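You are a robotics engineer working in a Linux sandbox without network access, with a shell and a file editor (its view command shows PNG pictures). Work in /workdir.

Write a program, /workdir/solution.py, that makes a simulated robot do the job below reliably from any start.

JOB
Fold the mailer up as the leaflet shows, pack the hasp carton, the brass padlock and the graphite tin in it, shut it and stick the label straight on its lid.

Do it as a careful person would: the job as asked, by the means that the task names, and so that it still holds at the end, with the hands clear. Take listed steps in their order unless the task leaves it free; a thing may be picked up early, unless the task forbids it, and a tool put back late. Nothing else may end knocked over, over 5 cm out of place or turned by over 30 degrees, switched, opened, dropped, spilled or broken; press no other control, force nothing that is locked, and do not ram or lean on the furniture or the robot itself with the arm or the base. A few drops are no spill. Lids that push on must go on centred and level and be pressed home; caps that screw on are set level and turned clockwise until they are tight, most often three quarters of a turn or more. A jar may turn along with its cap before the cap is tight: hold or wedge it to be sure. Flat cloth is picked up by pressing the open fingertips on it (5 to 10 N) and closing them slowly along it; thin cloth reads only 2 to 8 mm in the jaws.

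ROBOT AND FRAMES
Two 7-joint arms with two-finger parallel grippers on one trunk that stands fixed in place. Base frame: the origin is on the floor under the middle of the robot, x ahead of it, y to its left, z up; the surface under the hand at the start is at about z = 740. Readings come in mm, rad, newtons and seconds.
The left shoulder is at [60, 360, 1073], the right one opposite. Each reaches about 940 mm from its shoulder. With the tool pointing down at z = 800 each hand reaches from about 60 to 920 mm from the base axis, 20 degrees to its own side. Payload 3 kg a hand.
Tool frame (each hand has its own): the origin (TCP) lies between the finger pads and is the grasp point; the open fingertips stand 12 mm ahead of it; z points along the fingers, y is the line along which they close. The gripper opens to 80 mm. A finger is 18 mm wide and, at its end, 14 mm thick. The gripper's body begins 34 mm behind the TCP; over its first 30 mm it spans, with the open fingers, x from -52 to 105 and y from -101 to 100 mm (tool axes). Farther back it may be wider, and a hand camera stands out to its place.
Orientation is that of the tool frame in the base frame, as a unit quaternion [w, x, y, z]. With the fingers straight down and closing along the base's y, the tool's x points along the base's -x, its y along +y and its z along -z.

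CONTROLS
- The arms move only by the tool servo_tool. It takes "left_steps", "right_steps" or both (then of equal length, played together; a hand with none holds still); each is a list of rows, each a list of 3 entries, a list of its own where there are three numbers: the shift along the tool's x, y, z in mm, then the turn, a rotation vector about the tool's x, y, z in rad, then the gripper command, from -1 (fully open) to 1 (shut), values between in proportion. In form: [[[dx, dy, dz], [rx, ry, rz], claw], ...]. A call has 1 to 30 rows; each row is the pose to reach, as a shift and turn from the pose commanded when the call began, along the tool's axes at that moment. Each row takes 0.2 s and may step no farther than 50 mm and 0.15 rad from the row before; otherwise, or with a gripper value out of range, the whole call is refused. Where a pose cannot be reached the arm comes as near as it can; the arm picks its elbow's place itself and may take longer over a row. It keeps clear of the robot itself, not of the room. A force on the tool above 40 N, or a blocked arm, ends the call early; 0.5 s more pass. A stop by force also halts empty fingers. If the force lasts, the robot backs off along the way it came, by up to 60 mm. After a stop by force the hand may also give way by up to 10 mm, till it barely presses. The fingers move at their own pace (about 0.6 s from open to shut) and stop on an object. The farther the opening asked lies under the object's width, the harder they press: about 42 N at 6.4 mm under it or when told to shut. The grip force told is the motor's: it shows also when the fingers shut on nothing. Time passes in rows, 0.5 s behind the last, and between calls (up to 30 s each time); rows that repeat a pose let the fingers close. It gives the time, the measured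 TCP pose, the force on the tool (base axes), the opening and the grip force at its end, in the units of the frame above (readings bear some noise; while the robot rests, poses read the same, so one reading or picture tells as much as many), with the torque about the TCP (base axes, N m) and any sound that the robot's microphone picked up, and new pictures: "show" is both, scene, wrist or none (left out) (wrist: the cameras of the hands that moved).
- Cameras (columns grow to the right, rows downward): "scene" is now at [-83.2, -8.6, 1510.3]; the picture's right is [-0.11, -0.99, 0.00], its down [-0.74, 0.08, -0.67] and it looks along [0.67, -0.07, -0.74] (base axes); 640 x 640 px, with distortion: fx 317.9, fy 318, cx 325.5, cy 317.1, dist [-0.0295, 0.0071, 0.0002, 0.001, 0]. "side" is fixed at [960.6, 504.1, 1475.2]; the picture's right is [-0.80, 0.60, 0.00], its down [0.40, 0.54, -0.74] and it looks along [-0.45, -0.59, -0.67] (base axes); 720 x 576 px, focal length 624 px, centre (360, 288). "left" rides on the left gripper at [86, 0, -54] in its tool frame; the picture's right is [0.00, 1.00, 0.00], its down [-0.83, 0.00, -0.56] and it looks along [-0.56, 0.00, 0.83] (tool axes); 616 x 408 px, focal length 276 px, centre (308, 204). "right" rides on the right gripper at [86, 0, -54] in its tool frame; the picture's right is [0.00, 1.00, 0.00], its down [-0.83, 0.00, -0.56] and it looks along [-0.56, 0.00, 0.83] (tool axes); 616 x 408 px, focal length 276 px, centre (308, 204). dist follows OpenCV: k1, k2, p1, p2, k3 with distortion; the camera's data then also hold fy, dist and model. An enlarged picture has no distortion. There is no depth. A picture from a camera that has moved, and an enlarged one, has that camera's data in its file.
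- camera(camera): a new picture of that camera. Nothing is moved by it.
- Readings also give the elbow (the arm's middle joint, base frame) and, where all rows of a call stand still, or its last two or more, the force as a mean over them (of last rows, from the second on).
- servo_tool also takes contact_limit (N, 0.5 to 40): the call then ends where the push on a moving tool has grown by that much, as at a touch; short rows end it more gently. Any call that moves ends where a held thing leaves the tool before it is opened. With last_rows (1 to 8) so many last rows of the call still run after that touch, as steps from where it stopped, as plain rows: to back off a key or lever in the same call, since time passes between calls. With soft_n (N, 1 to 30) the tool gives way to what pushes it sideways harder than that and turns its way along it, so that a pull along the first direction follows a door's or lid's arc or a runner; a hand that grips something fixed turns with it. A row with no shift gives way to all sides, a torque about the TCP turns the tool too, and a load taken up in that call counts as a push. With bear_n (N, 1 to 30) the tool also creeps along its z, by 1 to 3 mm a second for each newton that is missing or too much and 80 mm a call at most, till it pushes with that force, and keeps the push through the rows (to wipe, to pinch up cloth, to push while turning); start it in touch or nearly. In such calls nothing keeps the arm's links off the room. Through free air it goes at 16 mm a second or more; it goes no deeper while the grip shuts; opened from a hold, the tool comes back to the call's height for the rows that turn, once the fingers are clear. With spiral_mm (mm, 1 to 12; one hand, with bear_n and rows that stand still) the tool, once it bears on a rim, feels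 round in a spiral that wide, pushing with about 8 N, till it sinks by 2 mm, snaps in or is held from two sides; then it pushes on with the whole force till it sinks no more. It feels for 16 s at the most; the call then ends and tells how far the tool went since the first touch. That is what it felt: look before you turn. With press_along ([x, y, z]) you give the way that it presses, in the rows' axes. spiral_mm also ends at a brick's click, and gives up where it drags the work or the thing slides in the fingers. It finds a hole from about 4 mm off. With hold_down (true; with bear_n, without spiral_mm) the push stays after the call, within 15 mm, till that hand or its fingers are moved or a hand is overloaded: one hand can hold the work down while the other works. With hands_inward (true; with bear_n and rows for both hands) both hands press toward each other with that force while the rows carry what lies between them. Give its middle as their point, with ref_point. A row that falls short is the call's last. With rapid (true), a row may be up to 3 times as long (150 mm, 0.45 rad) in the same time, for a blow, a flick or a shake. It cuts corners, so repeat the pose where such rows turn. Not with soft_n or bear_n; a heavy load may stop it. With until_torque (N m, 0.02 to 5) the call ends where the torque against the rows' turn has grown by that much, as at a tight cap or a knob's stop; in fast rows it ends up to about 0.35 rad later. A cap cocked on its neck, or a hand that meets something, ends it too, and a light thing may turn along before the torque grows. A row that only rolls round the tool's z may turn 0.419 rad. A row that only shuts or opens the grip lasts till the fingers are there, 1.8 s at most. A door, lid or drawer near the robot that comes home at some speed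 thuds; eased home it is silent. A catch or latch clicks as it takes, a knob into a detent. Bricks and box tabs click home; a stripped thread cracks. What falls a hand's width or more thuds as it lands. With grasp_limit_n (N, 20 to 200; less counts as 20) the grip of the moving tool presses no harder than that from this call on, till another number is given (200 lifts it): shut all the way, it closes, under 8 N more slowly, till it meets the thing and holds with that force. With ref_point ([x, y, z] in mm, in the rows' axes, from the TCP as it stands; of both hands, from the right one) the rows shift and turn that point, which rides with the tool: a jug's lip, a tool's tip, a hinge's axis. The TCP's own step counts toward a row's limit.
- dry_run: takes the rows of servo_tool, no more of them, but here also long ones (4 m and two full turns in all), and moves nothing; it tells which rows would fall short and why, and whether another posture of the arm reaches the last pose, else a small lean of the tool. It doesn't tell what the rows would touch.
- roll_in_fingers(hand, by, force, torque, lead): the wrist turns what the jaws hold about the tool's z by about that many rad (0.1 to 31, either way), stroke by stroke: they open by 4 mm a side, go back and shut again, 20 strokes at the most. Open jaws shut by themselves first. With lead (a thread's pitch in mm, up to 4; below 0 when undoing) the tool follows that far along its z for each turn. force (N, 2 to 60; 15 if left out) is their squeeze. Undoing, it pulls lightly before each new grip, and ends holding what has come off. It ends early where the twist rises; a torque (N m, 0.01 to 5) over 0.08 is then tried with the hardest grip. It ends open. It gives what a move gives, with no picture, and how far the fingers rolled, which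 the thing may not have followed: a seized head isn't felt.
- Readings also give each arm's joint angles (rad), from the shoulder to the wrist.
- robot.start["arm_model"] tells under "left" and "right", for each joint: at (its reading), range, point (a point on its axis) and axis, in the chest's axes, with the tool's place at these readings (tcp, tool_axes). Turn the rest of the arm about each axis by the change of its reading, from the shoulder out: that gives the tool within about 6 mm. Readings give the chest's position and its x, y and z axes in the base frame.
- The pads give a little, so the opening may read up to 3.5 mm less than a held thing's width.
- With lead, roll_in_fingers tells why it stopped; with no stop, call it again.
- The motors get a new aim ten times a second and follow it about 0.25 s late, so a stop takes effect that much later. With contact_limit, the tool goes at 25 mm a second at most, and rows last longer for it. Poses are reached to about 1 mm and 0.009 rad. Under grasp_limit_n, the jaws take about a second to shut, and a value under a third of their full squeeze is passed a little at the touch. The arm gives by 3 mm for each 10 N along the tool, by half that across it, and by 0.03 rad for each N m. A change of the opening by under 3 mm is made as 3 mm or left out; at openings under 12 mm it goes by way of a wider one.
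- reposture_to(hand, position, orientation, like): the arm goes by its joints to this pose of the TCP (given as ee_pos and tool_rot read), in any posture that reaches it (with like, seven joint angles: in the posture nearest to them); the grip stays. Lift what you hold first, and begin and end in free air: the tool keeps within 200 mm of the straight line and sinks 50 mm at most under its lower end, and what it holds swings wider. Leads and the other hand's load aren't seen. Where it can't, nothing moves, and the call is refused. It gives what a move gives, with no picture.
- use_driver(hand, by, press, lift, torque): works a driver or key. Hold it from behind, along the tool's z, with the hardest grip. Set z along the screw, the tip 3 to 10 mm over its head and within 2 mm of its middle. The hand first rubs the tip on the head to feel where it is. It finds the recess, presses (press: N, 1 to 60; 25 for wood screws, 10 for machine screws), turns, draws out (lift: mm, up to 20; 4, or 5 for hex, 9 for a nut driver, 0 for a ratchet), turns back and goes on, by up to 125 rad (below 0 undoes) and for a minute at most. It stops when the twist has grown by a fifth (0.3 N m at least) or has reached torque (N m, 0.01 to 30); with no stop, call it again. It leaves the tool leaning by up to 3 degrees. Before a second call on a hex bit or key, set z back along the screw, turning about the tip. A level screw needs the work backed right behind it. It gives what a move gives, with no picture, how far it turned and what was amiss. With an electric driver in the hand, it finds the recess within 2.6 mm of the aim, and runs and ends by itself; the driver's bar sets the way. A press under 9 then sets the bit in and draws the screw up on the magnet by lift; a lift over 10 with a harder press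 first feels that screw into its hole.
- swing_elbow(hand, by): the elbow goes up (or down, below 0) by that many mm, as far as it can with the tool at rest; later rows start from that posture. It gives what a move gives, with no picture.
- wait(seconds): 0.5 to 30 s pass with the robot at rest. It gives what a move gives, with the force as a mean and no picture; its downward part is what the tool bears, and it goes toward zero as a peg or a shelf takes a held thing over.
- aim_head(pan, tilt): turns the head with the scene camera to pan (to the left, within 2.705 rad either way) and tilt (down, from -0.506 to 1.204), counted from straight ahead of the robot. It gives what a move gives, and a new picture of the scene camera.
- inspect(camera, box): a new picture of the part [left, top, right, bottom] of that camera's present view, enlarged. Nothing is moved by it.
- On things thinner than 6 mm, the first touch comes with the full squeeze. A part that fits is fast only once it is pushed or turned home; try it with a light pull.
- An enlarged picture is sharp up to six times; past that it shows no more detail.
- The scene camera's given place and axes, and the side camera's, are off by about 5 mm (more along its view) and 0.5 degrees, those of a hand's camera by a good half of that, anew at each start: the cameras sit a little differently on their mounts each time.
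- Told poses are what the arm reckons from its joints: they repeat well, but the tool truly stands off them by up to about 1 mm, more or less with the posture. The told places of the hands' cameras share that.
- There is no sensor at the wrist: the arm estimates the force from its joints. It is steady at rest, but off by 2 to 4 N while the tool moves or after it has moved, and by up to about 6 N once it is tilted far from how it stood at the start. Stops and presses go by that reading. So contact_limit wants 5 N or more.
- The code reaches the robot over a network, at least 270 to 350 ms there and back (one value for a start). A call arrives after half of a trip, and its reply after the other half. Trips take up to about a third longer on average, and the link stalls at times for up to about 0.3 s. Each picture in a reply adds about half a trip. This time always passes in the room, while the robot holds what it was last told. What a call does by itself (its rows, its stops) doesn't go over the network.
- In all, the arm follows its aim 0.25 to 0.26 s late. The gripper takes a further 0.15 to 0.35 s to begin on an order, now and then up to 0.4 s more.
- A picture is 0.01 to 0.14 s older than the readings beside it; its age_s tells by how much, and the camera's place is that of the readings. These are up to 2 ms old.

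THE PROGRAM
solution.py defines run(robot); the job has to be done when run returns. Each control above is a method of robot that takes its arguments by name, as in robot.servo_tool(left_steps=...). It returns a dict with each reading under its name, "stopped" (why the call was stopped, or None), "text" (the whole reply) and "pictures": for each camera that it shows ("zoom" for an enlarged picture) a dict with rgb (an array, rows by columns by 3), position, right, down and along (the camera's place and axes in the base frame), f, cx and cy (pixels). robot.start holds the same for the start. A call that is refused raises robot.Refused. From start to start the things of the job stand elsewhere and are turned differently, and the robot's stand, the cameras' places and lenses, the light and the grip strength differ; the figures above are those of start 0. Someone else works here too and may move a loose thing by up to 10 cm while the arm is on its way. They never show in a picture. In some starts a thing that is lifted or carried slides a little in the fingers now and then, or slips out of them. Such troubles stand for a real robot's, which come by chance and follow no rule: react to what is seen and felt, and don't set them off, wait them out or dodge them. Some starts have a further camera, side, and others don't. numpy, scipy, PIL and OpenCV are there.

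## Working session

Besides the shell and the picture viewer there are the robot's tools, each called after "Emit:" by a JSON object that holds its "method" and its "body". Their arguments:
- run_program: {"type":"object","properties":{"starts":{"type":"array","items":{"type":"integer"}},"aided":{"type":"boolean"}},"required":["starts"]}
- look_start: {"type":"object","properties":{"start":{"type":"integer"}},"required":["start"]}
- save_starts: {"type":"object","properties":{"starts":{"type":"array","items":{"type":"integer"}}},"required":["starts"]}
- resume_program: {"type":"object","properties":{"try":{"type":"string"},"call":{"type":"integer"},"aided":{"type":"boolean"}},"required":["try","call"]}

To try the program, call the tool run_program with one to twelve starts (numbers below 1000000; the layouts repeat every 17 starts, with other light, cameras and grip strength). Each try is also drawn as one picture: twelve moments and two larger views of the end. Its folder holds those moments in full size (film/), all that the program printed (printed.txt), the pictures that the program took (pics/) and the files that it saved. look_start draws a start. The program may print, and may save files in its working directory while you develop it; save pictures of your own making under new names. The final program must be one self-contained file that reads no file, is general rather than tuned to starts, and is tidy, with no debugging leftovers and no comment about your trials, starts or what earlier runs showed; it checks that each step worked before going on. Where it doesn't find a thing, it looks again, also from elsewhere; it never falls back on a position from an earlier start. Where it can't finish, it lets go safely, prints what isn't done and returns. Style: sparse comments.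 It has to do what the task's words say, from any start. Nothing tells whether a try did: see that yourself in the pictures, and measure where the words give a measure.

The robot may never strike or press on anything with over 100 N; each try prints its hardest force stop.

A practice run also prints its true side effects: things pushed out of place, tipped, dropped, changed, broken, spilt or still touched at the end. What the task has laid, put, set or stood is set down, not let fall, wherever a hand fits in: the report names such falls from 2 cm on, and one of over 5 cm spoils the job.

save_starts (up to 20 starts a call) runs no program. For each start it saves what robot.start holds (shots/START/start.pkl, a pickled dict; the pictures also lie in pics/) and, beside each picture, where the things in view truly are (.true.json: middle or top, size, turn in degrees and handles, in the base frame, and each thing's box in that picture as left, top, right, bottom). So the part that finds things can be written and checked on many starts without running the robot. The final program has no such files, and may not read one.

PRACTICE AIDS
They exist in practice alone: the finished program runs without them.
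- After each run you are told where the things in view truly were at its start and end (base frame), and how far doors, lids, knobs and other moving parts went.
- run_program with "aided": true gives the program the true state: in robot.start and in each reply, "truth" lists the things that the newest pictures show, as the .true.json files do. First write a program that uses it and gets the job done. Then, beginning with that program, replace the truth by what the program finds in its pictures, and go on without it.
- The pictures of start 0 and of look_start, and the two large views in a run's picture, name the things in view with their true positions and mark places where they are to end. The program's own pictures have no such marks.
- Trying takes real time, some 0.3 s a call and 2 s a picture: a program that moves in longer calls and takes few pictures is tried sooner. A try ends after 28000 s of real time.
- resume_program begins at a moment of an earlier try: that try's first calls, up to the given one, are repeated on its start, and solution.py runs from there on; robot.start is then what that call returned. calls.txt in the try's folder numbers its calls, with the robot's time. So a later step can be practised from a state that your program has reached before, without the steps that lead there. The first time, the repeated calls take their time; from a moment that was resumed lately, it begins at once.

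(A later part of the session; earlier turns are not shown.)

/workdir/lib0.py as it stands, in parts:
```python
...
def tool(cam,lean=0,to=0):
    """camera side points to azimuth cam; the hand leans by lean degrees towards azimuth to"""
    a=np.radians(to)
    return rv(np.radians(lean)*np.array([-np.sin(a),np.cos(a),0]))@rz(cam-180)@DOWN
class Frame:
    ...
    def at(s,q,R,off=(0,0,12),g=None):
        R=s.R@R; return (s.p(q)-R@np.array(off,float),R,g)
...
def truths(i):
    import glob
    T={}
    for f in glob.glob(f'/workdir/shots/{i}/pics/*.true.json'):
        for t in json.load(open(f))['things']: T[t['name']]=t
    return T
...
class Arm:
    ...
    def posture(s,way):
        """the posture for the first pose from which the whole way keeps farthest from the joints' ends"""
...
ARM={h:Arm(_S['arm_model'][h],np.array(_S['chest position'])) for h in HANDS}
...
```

Emit:
{"method": "resume_program", "body": {"try": "038_start16", "call": 83, "aided": true}}

```text
start 16: the program ran to its end; ended at 217 s after 13 calls; force stops 2, the hardest at 41 N; side effects: lo box right side is still touched; lo box right inner is still touched; picture: runs/039_start16/film.png
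truly, at the start (base frame, mm): mailer middle [541.0, -78.0, 741.0], turned -81.0 degrees; hasp carton middle [680.0, 253.0, 757.0], turned -69.0 degrees; mailer inside top [545.0, -78.0, 743.0], turned -81.0 degrees; brass padlock middle [613.0, 232.0, 757.0], turned 12.0 degrees; graphite tin middle [749.0, 275.0, 757.0], turned -72.0 degrees; label middle [675.0, -374.0, 816.0], turned -122.0 degrees; mailer right back ear middle [641.0, -179.0, 741.0], turned to 0.0 degrees (shut 90.0, open 0.0); mailer right lid wing middle [725.0, -155.0, 741.0], turned to 0.0 degrees (shut 90.0, open 0.0); mailer right wall top middle [564.0, -231.0, 741.0], turned to 0.0 degrees (shut 90.0, open 0.0); mailer right outer wall middle [559.0, -199.0, 741.0], turned to -0.0 degrees (shut 90.0, open 0.0); mailer right inner wall middle [569.0, -263.0, 741.0], turned to 0.0 degrees (shut 90.0, open 0.0); mailer back wall middle [625.0, -65.0, 741.0], turned to -0.0 degrees (shut 90.0, open 0.0); label feeder middle [725.0, -405.0, 777.0], turned -122.0 degrees; order board middle [680.0, 253.0, 744.0], turned -72.0 degrees; mailer lid middle [708.0, -53.0, 741.0], turned to -0.0 degrees (shut 90.0, open 0.0); mailer right front ear middle [475.0, -204.0, 741.0], turned to -0.0 degrees (shut 90.0, open 0.0)
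truly, at the end (base frame, mm): mailer middle [496.0, -91.0, 742.0], turned -89.0 degrees; mailer inside top [500.0, -91.0, 743.0], turned -89.0 degrees; brass padlock middle [613.0, 232.0, 757.0], turned 12.0 degrees; label middle [675.0, -374.0, 816.0], turned -122.0 degrees; mailer right inner wall middle [497.0, -172.0, 776.0], turned to 115.2 degrees (shut 90.0, open 0.0); mailer right outer wall middle [497.0, -184.0, 771.0], turned to 89.6 degrees (shut 90.0, open 0.0); mailer right wall top middle [497.0, -182.0, 802.0], turned to 50.3 degrees (shut 90.0, open 0.0); mailer right back ear middle [535.0, -181.0, 773.0], turned to 89.4 degrees (shut 90.0, open 0.0); mailer right front ear middle [460.0, -182.0, 774.0], turned to 89.4 degrees (shut 90.0, open 0.0); mailer left outer wall middle [494.0, 32.0, 742.0], turned to 0.5 degrees (shut 90.0, open 0.0); mailer left back ear middle [556.0, 25.0, 769.0], turned to -1.1 degrees (shut 90.0, open 0.0); mailer left front ear middle [432.0, 23.0, 769.0], turned to 0.2 degrees (shut 90.0, open 0.0); mailer left wall top middle [493.0, 64.0, 742.0], turned to 6.4 degrees (shut 90.0, open 0.0); mailer left inner wall middle [493.0, 95.0, 747.0], turned to 1.1 degrees (shut 90.0, open 0.0); mailer left lid wing middle [589.0, 14.0, 847.0], turned to -0.8 degrees (shut 90.0, open 0.0); mailer back wall middle [558.0, -90.0, 770.0], turned to 78.9 degrees (shut 90.0, open 0.0)
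truly, parts that move: mailer right back ear turns from 90 (shut) to 0 (open) degrees: 0 at the start, -1.1 to 145.7 on the way, 89.4 at the end; mailer right lid wing turns from 90 (shut) to 0 (open) degrees: 0 at the start, 0 to 0.4 on the way, 0.3 at the end; mailer right wall top turns from 90 (shut) to 0 (open) degrees: 0 at the start, 0 to 63.2 on the way, 50.3 at the end; mailer right outer wall turns from 90 (shut) to 0 (open) degrees: -0 at the start, -0.4 to 91 on the way, 89.6 at the end; mailer right inner wall turns from 90 (shut) to 0 (open) degrees: 0 at the start, 0 to 115.6 on the way, 115.2 at the end; mailer back wall turns from 90 (shut) to 0 (open) degrees: -0 at the start, -0.3 to 139.3 on the way, 78.9 at the end; mailer lid turns from 90 (shut) to 0 (open) degrees: -0 at the start, -37.9 to 0.1 on the way, -18 at the end; mailer right front ear turns from 90 (shut) to 0 (open) degrees: -0 at the start, -1.5 to 149.9 on the way, 89.4 at the end
```

```bash
cd /workdir; ./lg | sed -E 's/like .* off/off/'; ./mont 3 520 't?.png' 'g???.png'
```

```text
[2] z58 g80 [496, -85, 741] -89 0 BW=74 LBE=-1 LWT=6 RBE=89 RFE=89 RIW=77 ROW=88 RWT=50 FL [ 0.7 -1. 0.7] FR [-0.8 -1. 1.1] 
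[3] z58 g64 [496, -85, 741] -89 0 BW=74 LBE=-1 LWT=6 RBE=89 RFE=89 RIW=77 ROW=88 RWT=50 FL [ 0.6 -0.9 0.6] FR [-0.6 -0.9 0.7] 
[4] z55 g64 [496, -85, 741] -89 0 BW=74 LBE=-1 LWT=6 RBE=89 RFE=89 RIW=77 ROW=88 RWT=50 FL [ 1.9 -0.1 2. ] FR [-0.5 -1. 0.4] 
[5] z55 g50 [496, -85, 741] -89 0 BW=74 LBE=-1 LWT=6 RBE=89 RFE=89 RIW=77 ROW=88 RWT=50 FL [ 2. -0.2 2. ] FR [-0.7 -1.1 0.5] 
[6] z53.5 g50 [496, -85, 741] -89 0 BW=74 LBE=-1 LWT=6 RBE=89 RFE=89 RIW=77 ROW=88 RWT=50 FL [ 2.9 -0.8 1.8] FR [-1. -1.2 0.9] 
[7] z53.5 g38 [496, -85, 741] -89 0 BW=74 LBE=-1 LWT=6 RBE=89 RFE=89 RIW=77 ROW=88 RWT=50 FL [ 2.9 -0.7 1.7] FR [-0.8 -1.1 0.5] 
MARK clamp 7
 stopped: stopped in row 4 (right hand): the held thing left the tool; the commanded pose is now the measured one
[8] tent(95.5, 24, 30, 0) [496, -87, 742] -89 0 BW=75 LBE=-1 LWT=6 RBE=89 RFE=89 RIW=109 ROW=89 RWT=36 FL [ 3.2 -0.7 0.3] FR [-2. -0.8 1.8] 
34 18.1
[9] tent(95.5, 24, 20, 0) [496, -90, 742] -89 0 BW=76 LBE=-1 LWT=6 RBE=89 RFE=89 RIW=113 ROW=90 RWT=37 FL [ 3.1 -0.9 0.2] FR [-1.7 0.4 2.8] 
29.7 36.8
[10] tent(95.5, 24, 10, 0) [495, -94, 741] -89 0 LBE=-1 LIW=1 LWT=6 RBE=89 RFE=89 RIW=114 ROW=90 RWT=39 FL [ 3.1 -0.8 0.3] FR [-0.6 1.3 3.9] 
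27.4 35.4
[11] shut [495, -94, 741] -89 0 LBE=-1 LIW=1 LWT=6 RBE=89 RFE=89 RIW=114 ROW=90 RWT=41 FL [ 3.1 -0.8 0.2] FR [-0.1 -0.3 4.9] 
25.4
 stopped: stopped in row 5 (right hand): the force on the tool passed its limit at 41 N (the readings are from after the
[13] ABORT [496, -91, 742] -89 0 LBE=-1 LIW=1 LWT=6 RBE=89 RFE=89 RIW=116 ROW=90 RWT=50 FL [ 2.9 -2. 1.3] FR [-0.5 1.2 2.8] 
total calls: 96 217.2 s servo_toolTraceback (most recent call last):
  File "/workdir/./mont", line 17, in <module>
    cv2.imwrite('tmp/a.png',np.vstack(rows))
                            ~~~~~~~~~^^^^^^
    return _nx.concatenate(arrs, 0, dtype=dtype, casting=casting)
           ~~~~~~~~~~~~~~~^^^^^^^^^^^^^^^^^^^^^^^^^^^^^^^^^^^^^^^
ValueError: need at least one array to concatenate
```

```bash
cd /workdir; paste runs/038*/calls.txt runs/039*/calls.txt | awk '{printf "%s:%s/%s%s  ", $1,$2,$6,($4=="servo_tool"?"":"("substr($4,1,4)")")} END{print ""}' | fold -w 220; ls runs/039*/film; cat runs/039*/printed.txt | head
```

```text
1:4.5/4.5  2:7.4/7.4  3:9.8/9.8  4:13.1/13.1(repo)  5:16.4/16.4(repo)  6:18.2/18.2  7:19.6/19.6  8:22.2/22.2  9:25.4/25.4  10:27.4/27.4  11:29.4/29.4  12:31.0/31.0  13:32.0/32.0  14:38.8/38.8(wait)  15:42.2/42.2  16:44.1
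/44.1  17:49.9/49.9  18:52.1/52.1(repo)  19:54.8/54.8(repo)  20:56.4/56.4  21:58.4/58.4  22:60.6/60.6  23:62.0/62.0  24:64.2/64.2  25:71.0/71.0  26:74.8/74.8(wait)  27:77.7/77.7  28:79.1/79.1  29:81.1/81.1  30:82.5/82.5 
 31:84.3/84.3  32:86.0/86.0  33:88.1/88.1  34:89.7/89.7  35:93.6/93.6(repo)  36:95.5/95.5  37:97.0/97.0  38:98.8/98.7  39:100.2/100.1  40:105.0/104.8(wait)  41:107.2/107.1  42:110.0/109.9  43:111.6/111.5  44:113.2/113.1 
 45:114.7/114.5  46:119.5/119.3(wait)  47:121.7/121.7  48:123.4/123.3  49:127.6/127.5(repo)  50:129.2/129.1  51:130.6/130.5  52:132.0/131.9  53:133.2/133.1  54:135.9/135.7  55:137.5/137.3  56:139.8/139.5(repo)  57:141.6/
141.3  58:143.2/143.2  59:144.8/144.9  60:146.2/146.3  61:151.1/151.2(wait)  62:153.3/153.3  63:156.1/156.3  64:157.7/157.9  65:159.3/159.5  66:160.7/161.0  67:165.5/165.8(wait)  68:167.7/168.0  69:171.4/171.6  70:172.8/
173.0  71:174.2/174.4  72:175.6/175.8  73:177.0/177.2  74:178.4/178.8  75:179.9/180.2  76:181.5/181.8  77:182.9/183.3  78:184.7/185.1  79:186.9/187.3  80:188.4/189.0  81:190.7/191.2  82:193.8/194.4(repo)  83:196.1/196.7 
 84:197.5/198.2  85:198.9/199.5  86:200.1/200.9  87:201.3/201.9  88:202.3/203.3  89:202.6/204.3(came)  90:203.1/205.6(insp)  91:205.4/208.6  92:207.2/210.0  93:208.9/211.7  94:210.1/213.2  95:211.9/215.2  96:212.2/217.2(
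insp)  
00_42s.png
01_56s.png
02_71s.png
03_84s.png
04_95s.png
05_111s.png
06_127s.png
07_143s.png
08_160s.png
09_177s.png
10_198s.png
11_217s.png
```

View /workdir/runs/039_start16/film.png

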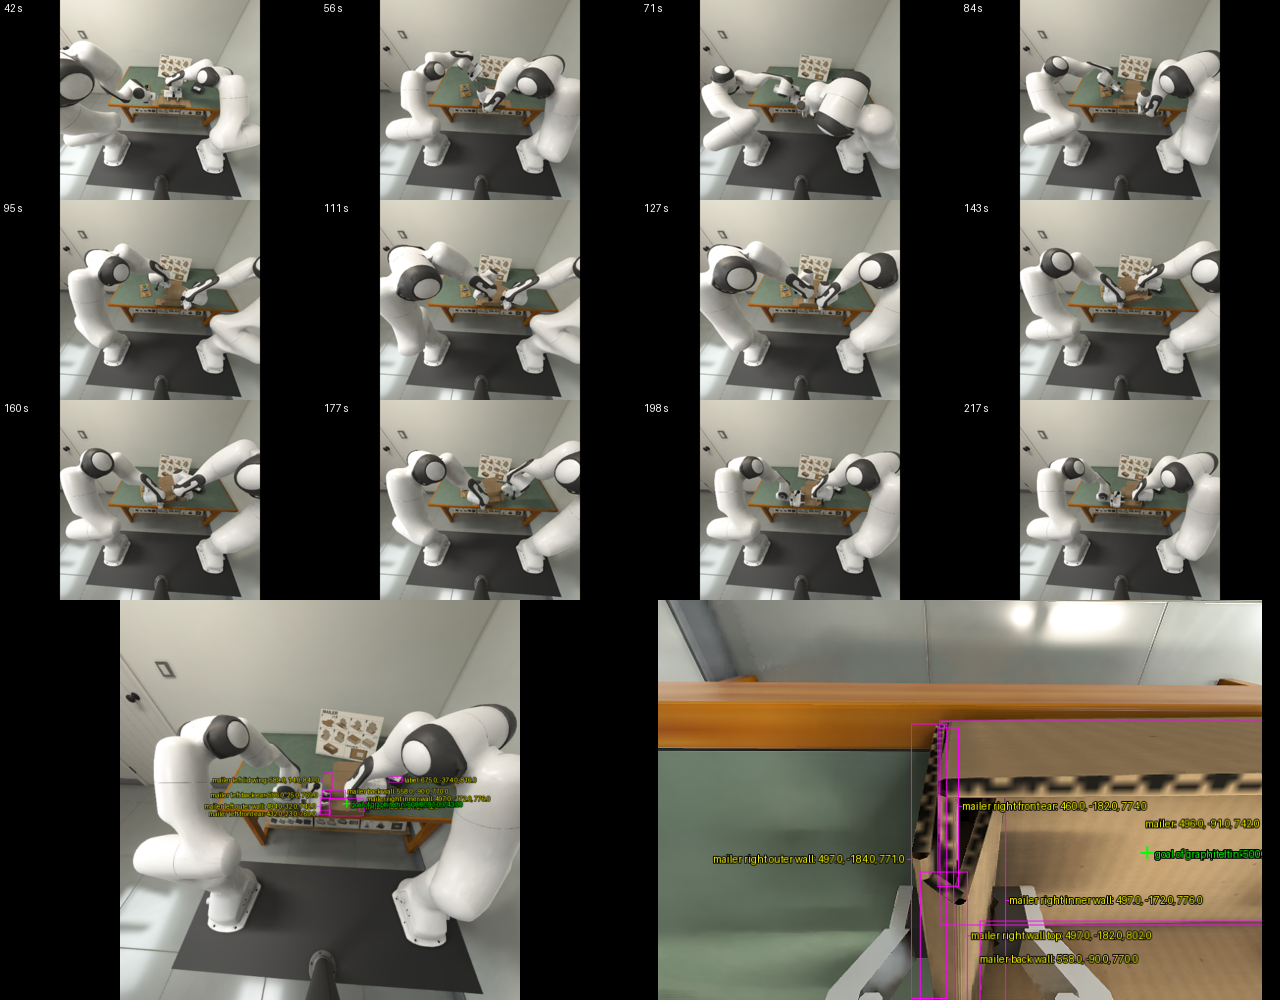

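```bash
cd /workdir; ls runs/038*/film runs/034*/film runs/032*/film; python3 - <<'E'
import cv2,glob,numpy as np
fs=sorted(glob.glob('runs/039*/film/*'))[3:7]+sorted(glob.glob('runs/038*/film/*'))[3:7]
ims=[]
for f in fs:
    im=cv2.imread(f); H,W=im.shape[:2]; c=cv2.resize(im[int(H*.38):int(H*.62),int(W*.42):int(W*.72)],(480,384),interpolation=cv2.INTER_CUBIC); cv2.putText(c,f[5:8]+f[-11:],(4,18),0,.6,(0,0,255),2); ims.append(c)
print(im.shape)
cv2.imwrite('tmp/a.png',np.vstack([np.hstack(ims[:4]),np.hstack(ims[4:])]))
E
```

```text
runs/032_start16/film:
00_43s.png
01_58s.png
02_63s.png
03_75s.png
04_91s.png
05_96s.png
06_111s.png
07_118s.png
08_132s.png
09_140s.png
10_149s.png
11_157s.png

runs/034_start16/film:
00_43s.png
01_58s.png
02_63s.png
03_75s.png
04_91s.png
05_104s.png
06_113s.png
07_128s.png
08_142s.png
09_160s.png
10_161s.png
11_178s.png

runs/038_start16/film:
00_0s.png
01_18s.png
02_31s.png
03_50s.png
04_71s.png
05_84s.png
06_105s.png
07_119s.png
08_143s.png
09_168s.png
10_187s.png
11_212s.png
(400, 640, 3)
```

View /workdir/tmp/a.png

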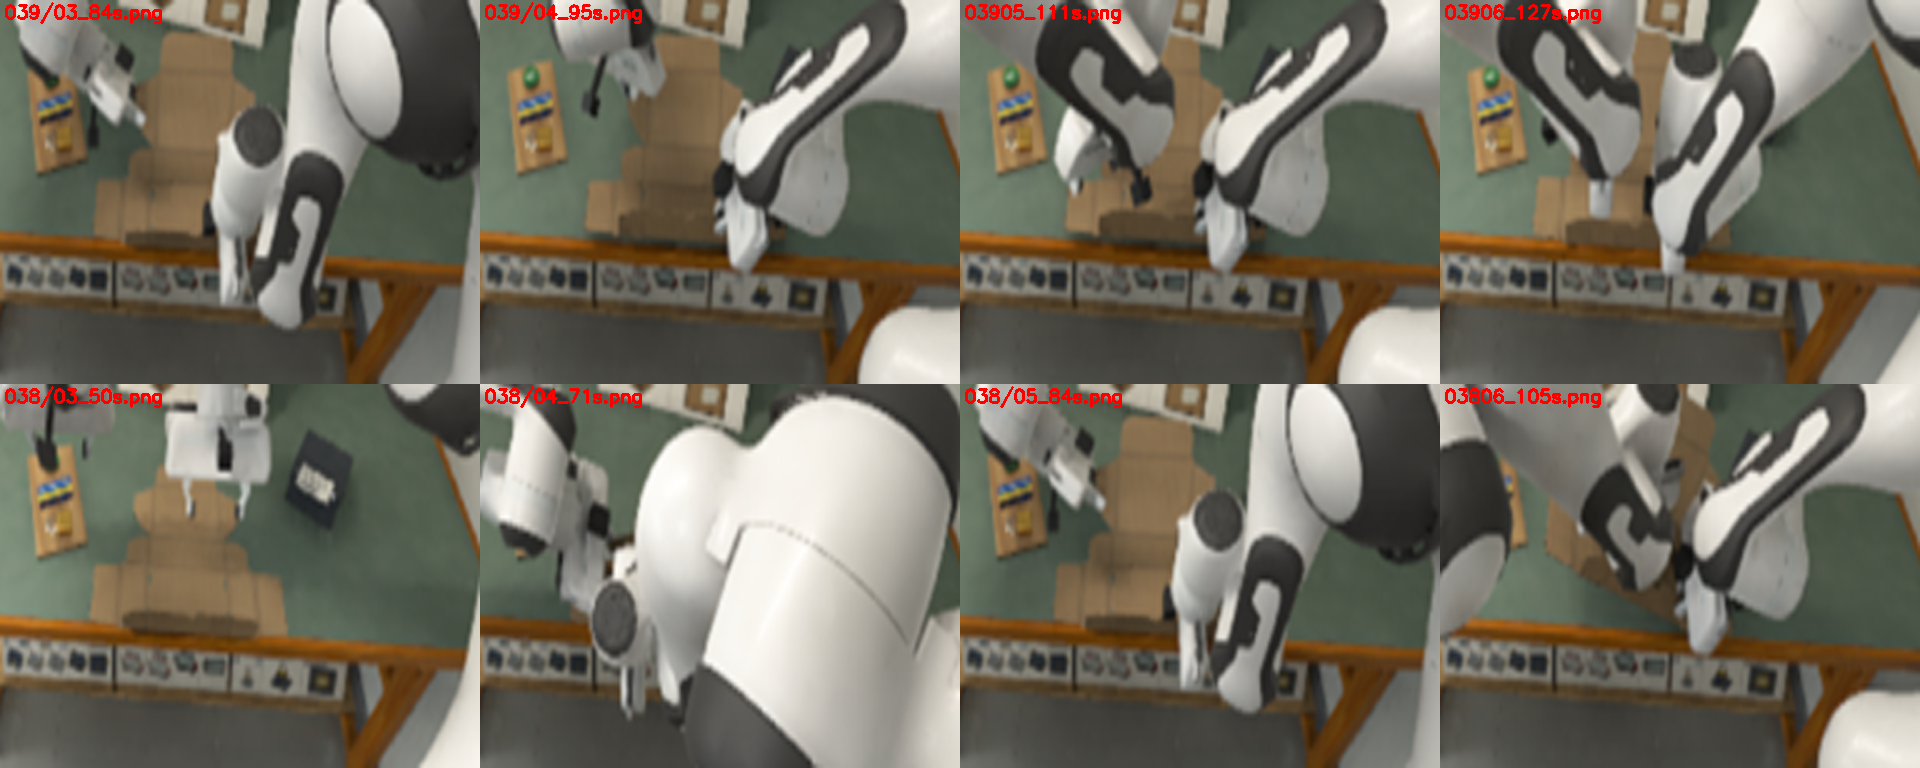

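```bash
cd /workdir
cat > tmp/t7.py <<'E'
import sys; sys.path.insert(0,'/workdir')
from stages import *
for i in range(17):
    t=truths(i)['label']; L=Frame(t['centre'],t['yaw']+90); out=[]
    for cam in(90,-90):
        for lean in(45,55):
            w=[L.at([-18-d,0,76+d],tool(cam,lean,180),(0,0,0),20) for d in(40,0)]
            m,q=ARM['right'].posture(w); out.append(f'{cam}/{lean}: {m:.2f} j5={q[4]:.1f}')
    print(i,t['centre'],t['yaw']+90,' | '.join(out))
E
time python3 tmp/t7.py; ls runs/00[2-7]*/*.png | head -50
```

```text
0 [560.0, -371.0, 816.0] -15.0 90/45: 0.20 j5=-2.6 | 90/55: 0.11 j5=-2.7 | -90/45: 0.26 j5=2.6 | -90/55: 0.12 j5=-2.7
1 [607.0, -278.0, 816.0] 7.0 90/45: 0.00 j5=2.8 | 90/55: -0.44 j5=2.9 | -90/45: 0.30 j5=2.5 | -90/55: -0.00 j5=2.8
2 [518.0, -470.0, 816.0] 19.0 90/45: 0.35 j5=2.0 | 90/55: 0.31 j5=2.1 | -90/45: 0.04 j5=0.2 | -90/55: 0.16 j5=2.1
3 [571.0, -422.0, 816.0] 32.0 90/45: 0.50 j5=1.8 | 90/55: 0.47 j5=1.9 | -90/45: 0.25 j5=0.5 | -90/55: 0.18 j5=-0.1
4 [567.0, -361.0, 816.0] -25.0 90/45: 0.46 j5=-2.3 | 90/55: 0.39 j5=-2.3 | -90/45: 0.45 j5=-2.3 | -90/55: 0.39 j5=-2.3
5 [507.0, -338.0, 816.0] -19.0 90/45: 0.27 j5=-2.4 | 90/55: 0.20 j5=-2.4 | -90/45: 0.27 j5=-2.4 | -90/55: 0.20 j5=-2.4
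6 [523.0, -520.0, 816.0] -11.0 90/45: 0.05 j5=2.8 | 90/55: -0.16 j5=2.9 | -90/45: 0.22 j5=2.5 | -90/55: -0.26 j5=2.8
7 [600.0, -377.0, 816.0] -28.0 90/45: 0.55 j5=-2.2 | 90/55: 0.48 j5=-2.3 | -90/45: 0.54 j5=-2.2 | -90/55: 0.48 j5=-2.3
8 [478.0, -403.0, 816.0] -26.0 90/45: 0.19 j5=-2.4 | 90/55: 0.12 j5=-2.5 | -90/45: 0.19 j5=-2.4 | -90/55: 0.12 j5=-2.5
9 [539.0, -468.0, 816.0] -31.0 90/45: 0.30 j5=-2.5 | 90/55: 0.23 j5=-2.5 | -90/45: 0.31 j5=-2.5 | -90/55: 0.24 j5=-2.5
10 [565.0, -455.0, 816.0] 23.0 90/45: 0.48 j5=2.0 | 90/55: 0.44 j5=2.1 | -90/45: 0.51 j5=-2.3 | -90/55: 0.01 j5=-0.6
11 [556.0, -448.0, 816.0] -18.0 90/45: 0.03 j5=-2.8 | 90/55: -0.17 j5=-2.9 | -90/45: 0.24 j5=2.6 | -90/55: -0.05 j5=-2.9
12 [461.0, -478.0, 816.0] -12.0 90/45: -0.63 j5=2.9 | 90/55: -0.80 j5=2.9 | -90/45: 0.07 j5=2.6 | -90/55: -0.81 j5=2.9
13 [620.0, -217.0, 816.0] -34.0 90/45: 0.71 j5=-1.4 | 90/55: 0.71 j5=-1.6 | -90/45: 0.54 j5=0.4 | -90/55: 0.71 j5=-1.6
14 [556.0, -499.0, 816.0] 12.0 90/45: 0.48 j5=2.2 | 90/55: 0.42 j5=2.3 | -90/45: -0.07 j5=-0.7 | -90/55: 0.16 j5=2.3
15 [470.0, -381.0, 816.0] -35.0 90/45: 0.18 j5=-2.1 | 90/55: 0.14 j5=-2.1 | -90/45: 0.18 j5=-2.1 | -90/55: 0.14 j5=-2.1
16 [675.0, -374.0, 816.0] -32.0 90/45: 0.79 j5=-1.9 | 90/55: 0.68 j5=-2.1 | -90/45: 0.75 j5=-1.9 | -90/55: 0.68 j5=-2.1
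runs/002_start0/blank.png
runs/002_start0/film.png
runs/002_start0/leaf.png
runs/002_start0/scene.png
runs/002_start0/w0.png
runs/002_start0/w1.png
runs/002_start0/w1z.png
runs/002_start0/wz0.png
runs/002_start0/wz1.png
runs/002_start0/wz2.png
runs/002_start0/wz3.png
runs/002_start0/wz4.png
runs/003_start0/film.png
runs/003_start0/leaf.png
runs/003_start0/scene.png
runs/003_start0/w0.png
runs/003_start0/wz0.png
runs/003_start0/wz1.png
runs/003_start0/wz2.png
runs/003_start0/wz3.png
runs/003_start0/wz4.png
runs/003_start0/wz5.png
runs/003_start0/wz6.png
runs/003_start1/film.png
runs/003_start1/leaf.png
runs/003_start1/scene.png
runs/003_start2/film.png
runs/003_start2/leaf.png
runs/003_start2/scene.png
runs/003_start3/film.png
runs/003_start3/leaf.png
runs/003_start3/scene.png
runs/003_start4/film.png
runs/003_start4/leaf.png
runs/003_start4/scene.png
runs/003_start5/film.png
runs/003_start5/leaf.png
runs/003_start5/scene.png
runs/004_start3/film.png
runs/004_start3/fing.png
runs/004_start3/scenez.png
runs/004_start3/side.png
runs/004_start3/sidez.png
runs/004_start3/w0.png
runs/004_start3/wz0.png
runs/004_start3/wz1.png
runs/004_start3/wz2.png
runs/004_start3/wz3.png
runs/004_start3/wz4.png
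runs/004_start3/wz5.png
real	0m5.883s
user	0m5.959s
sys	0m0.072s
```

```bash
cd /workdir; ls; wc -l *.py
```

```text
__pycache__
lg
lib0.py
model.py
mont
pics
runs
shots
solution.py
stages.py
start0
tmp
  174 lib0.py
   99 model.py
   11 solution.py
  137 stages.py
  421 total
```

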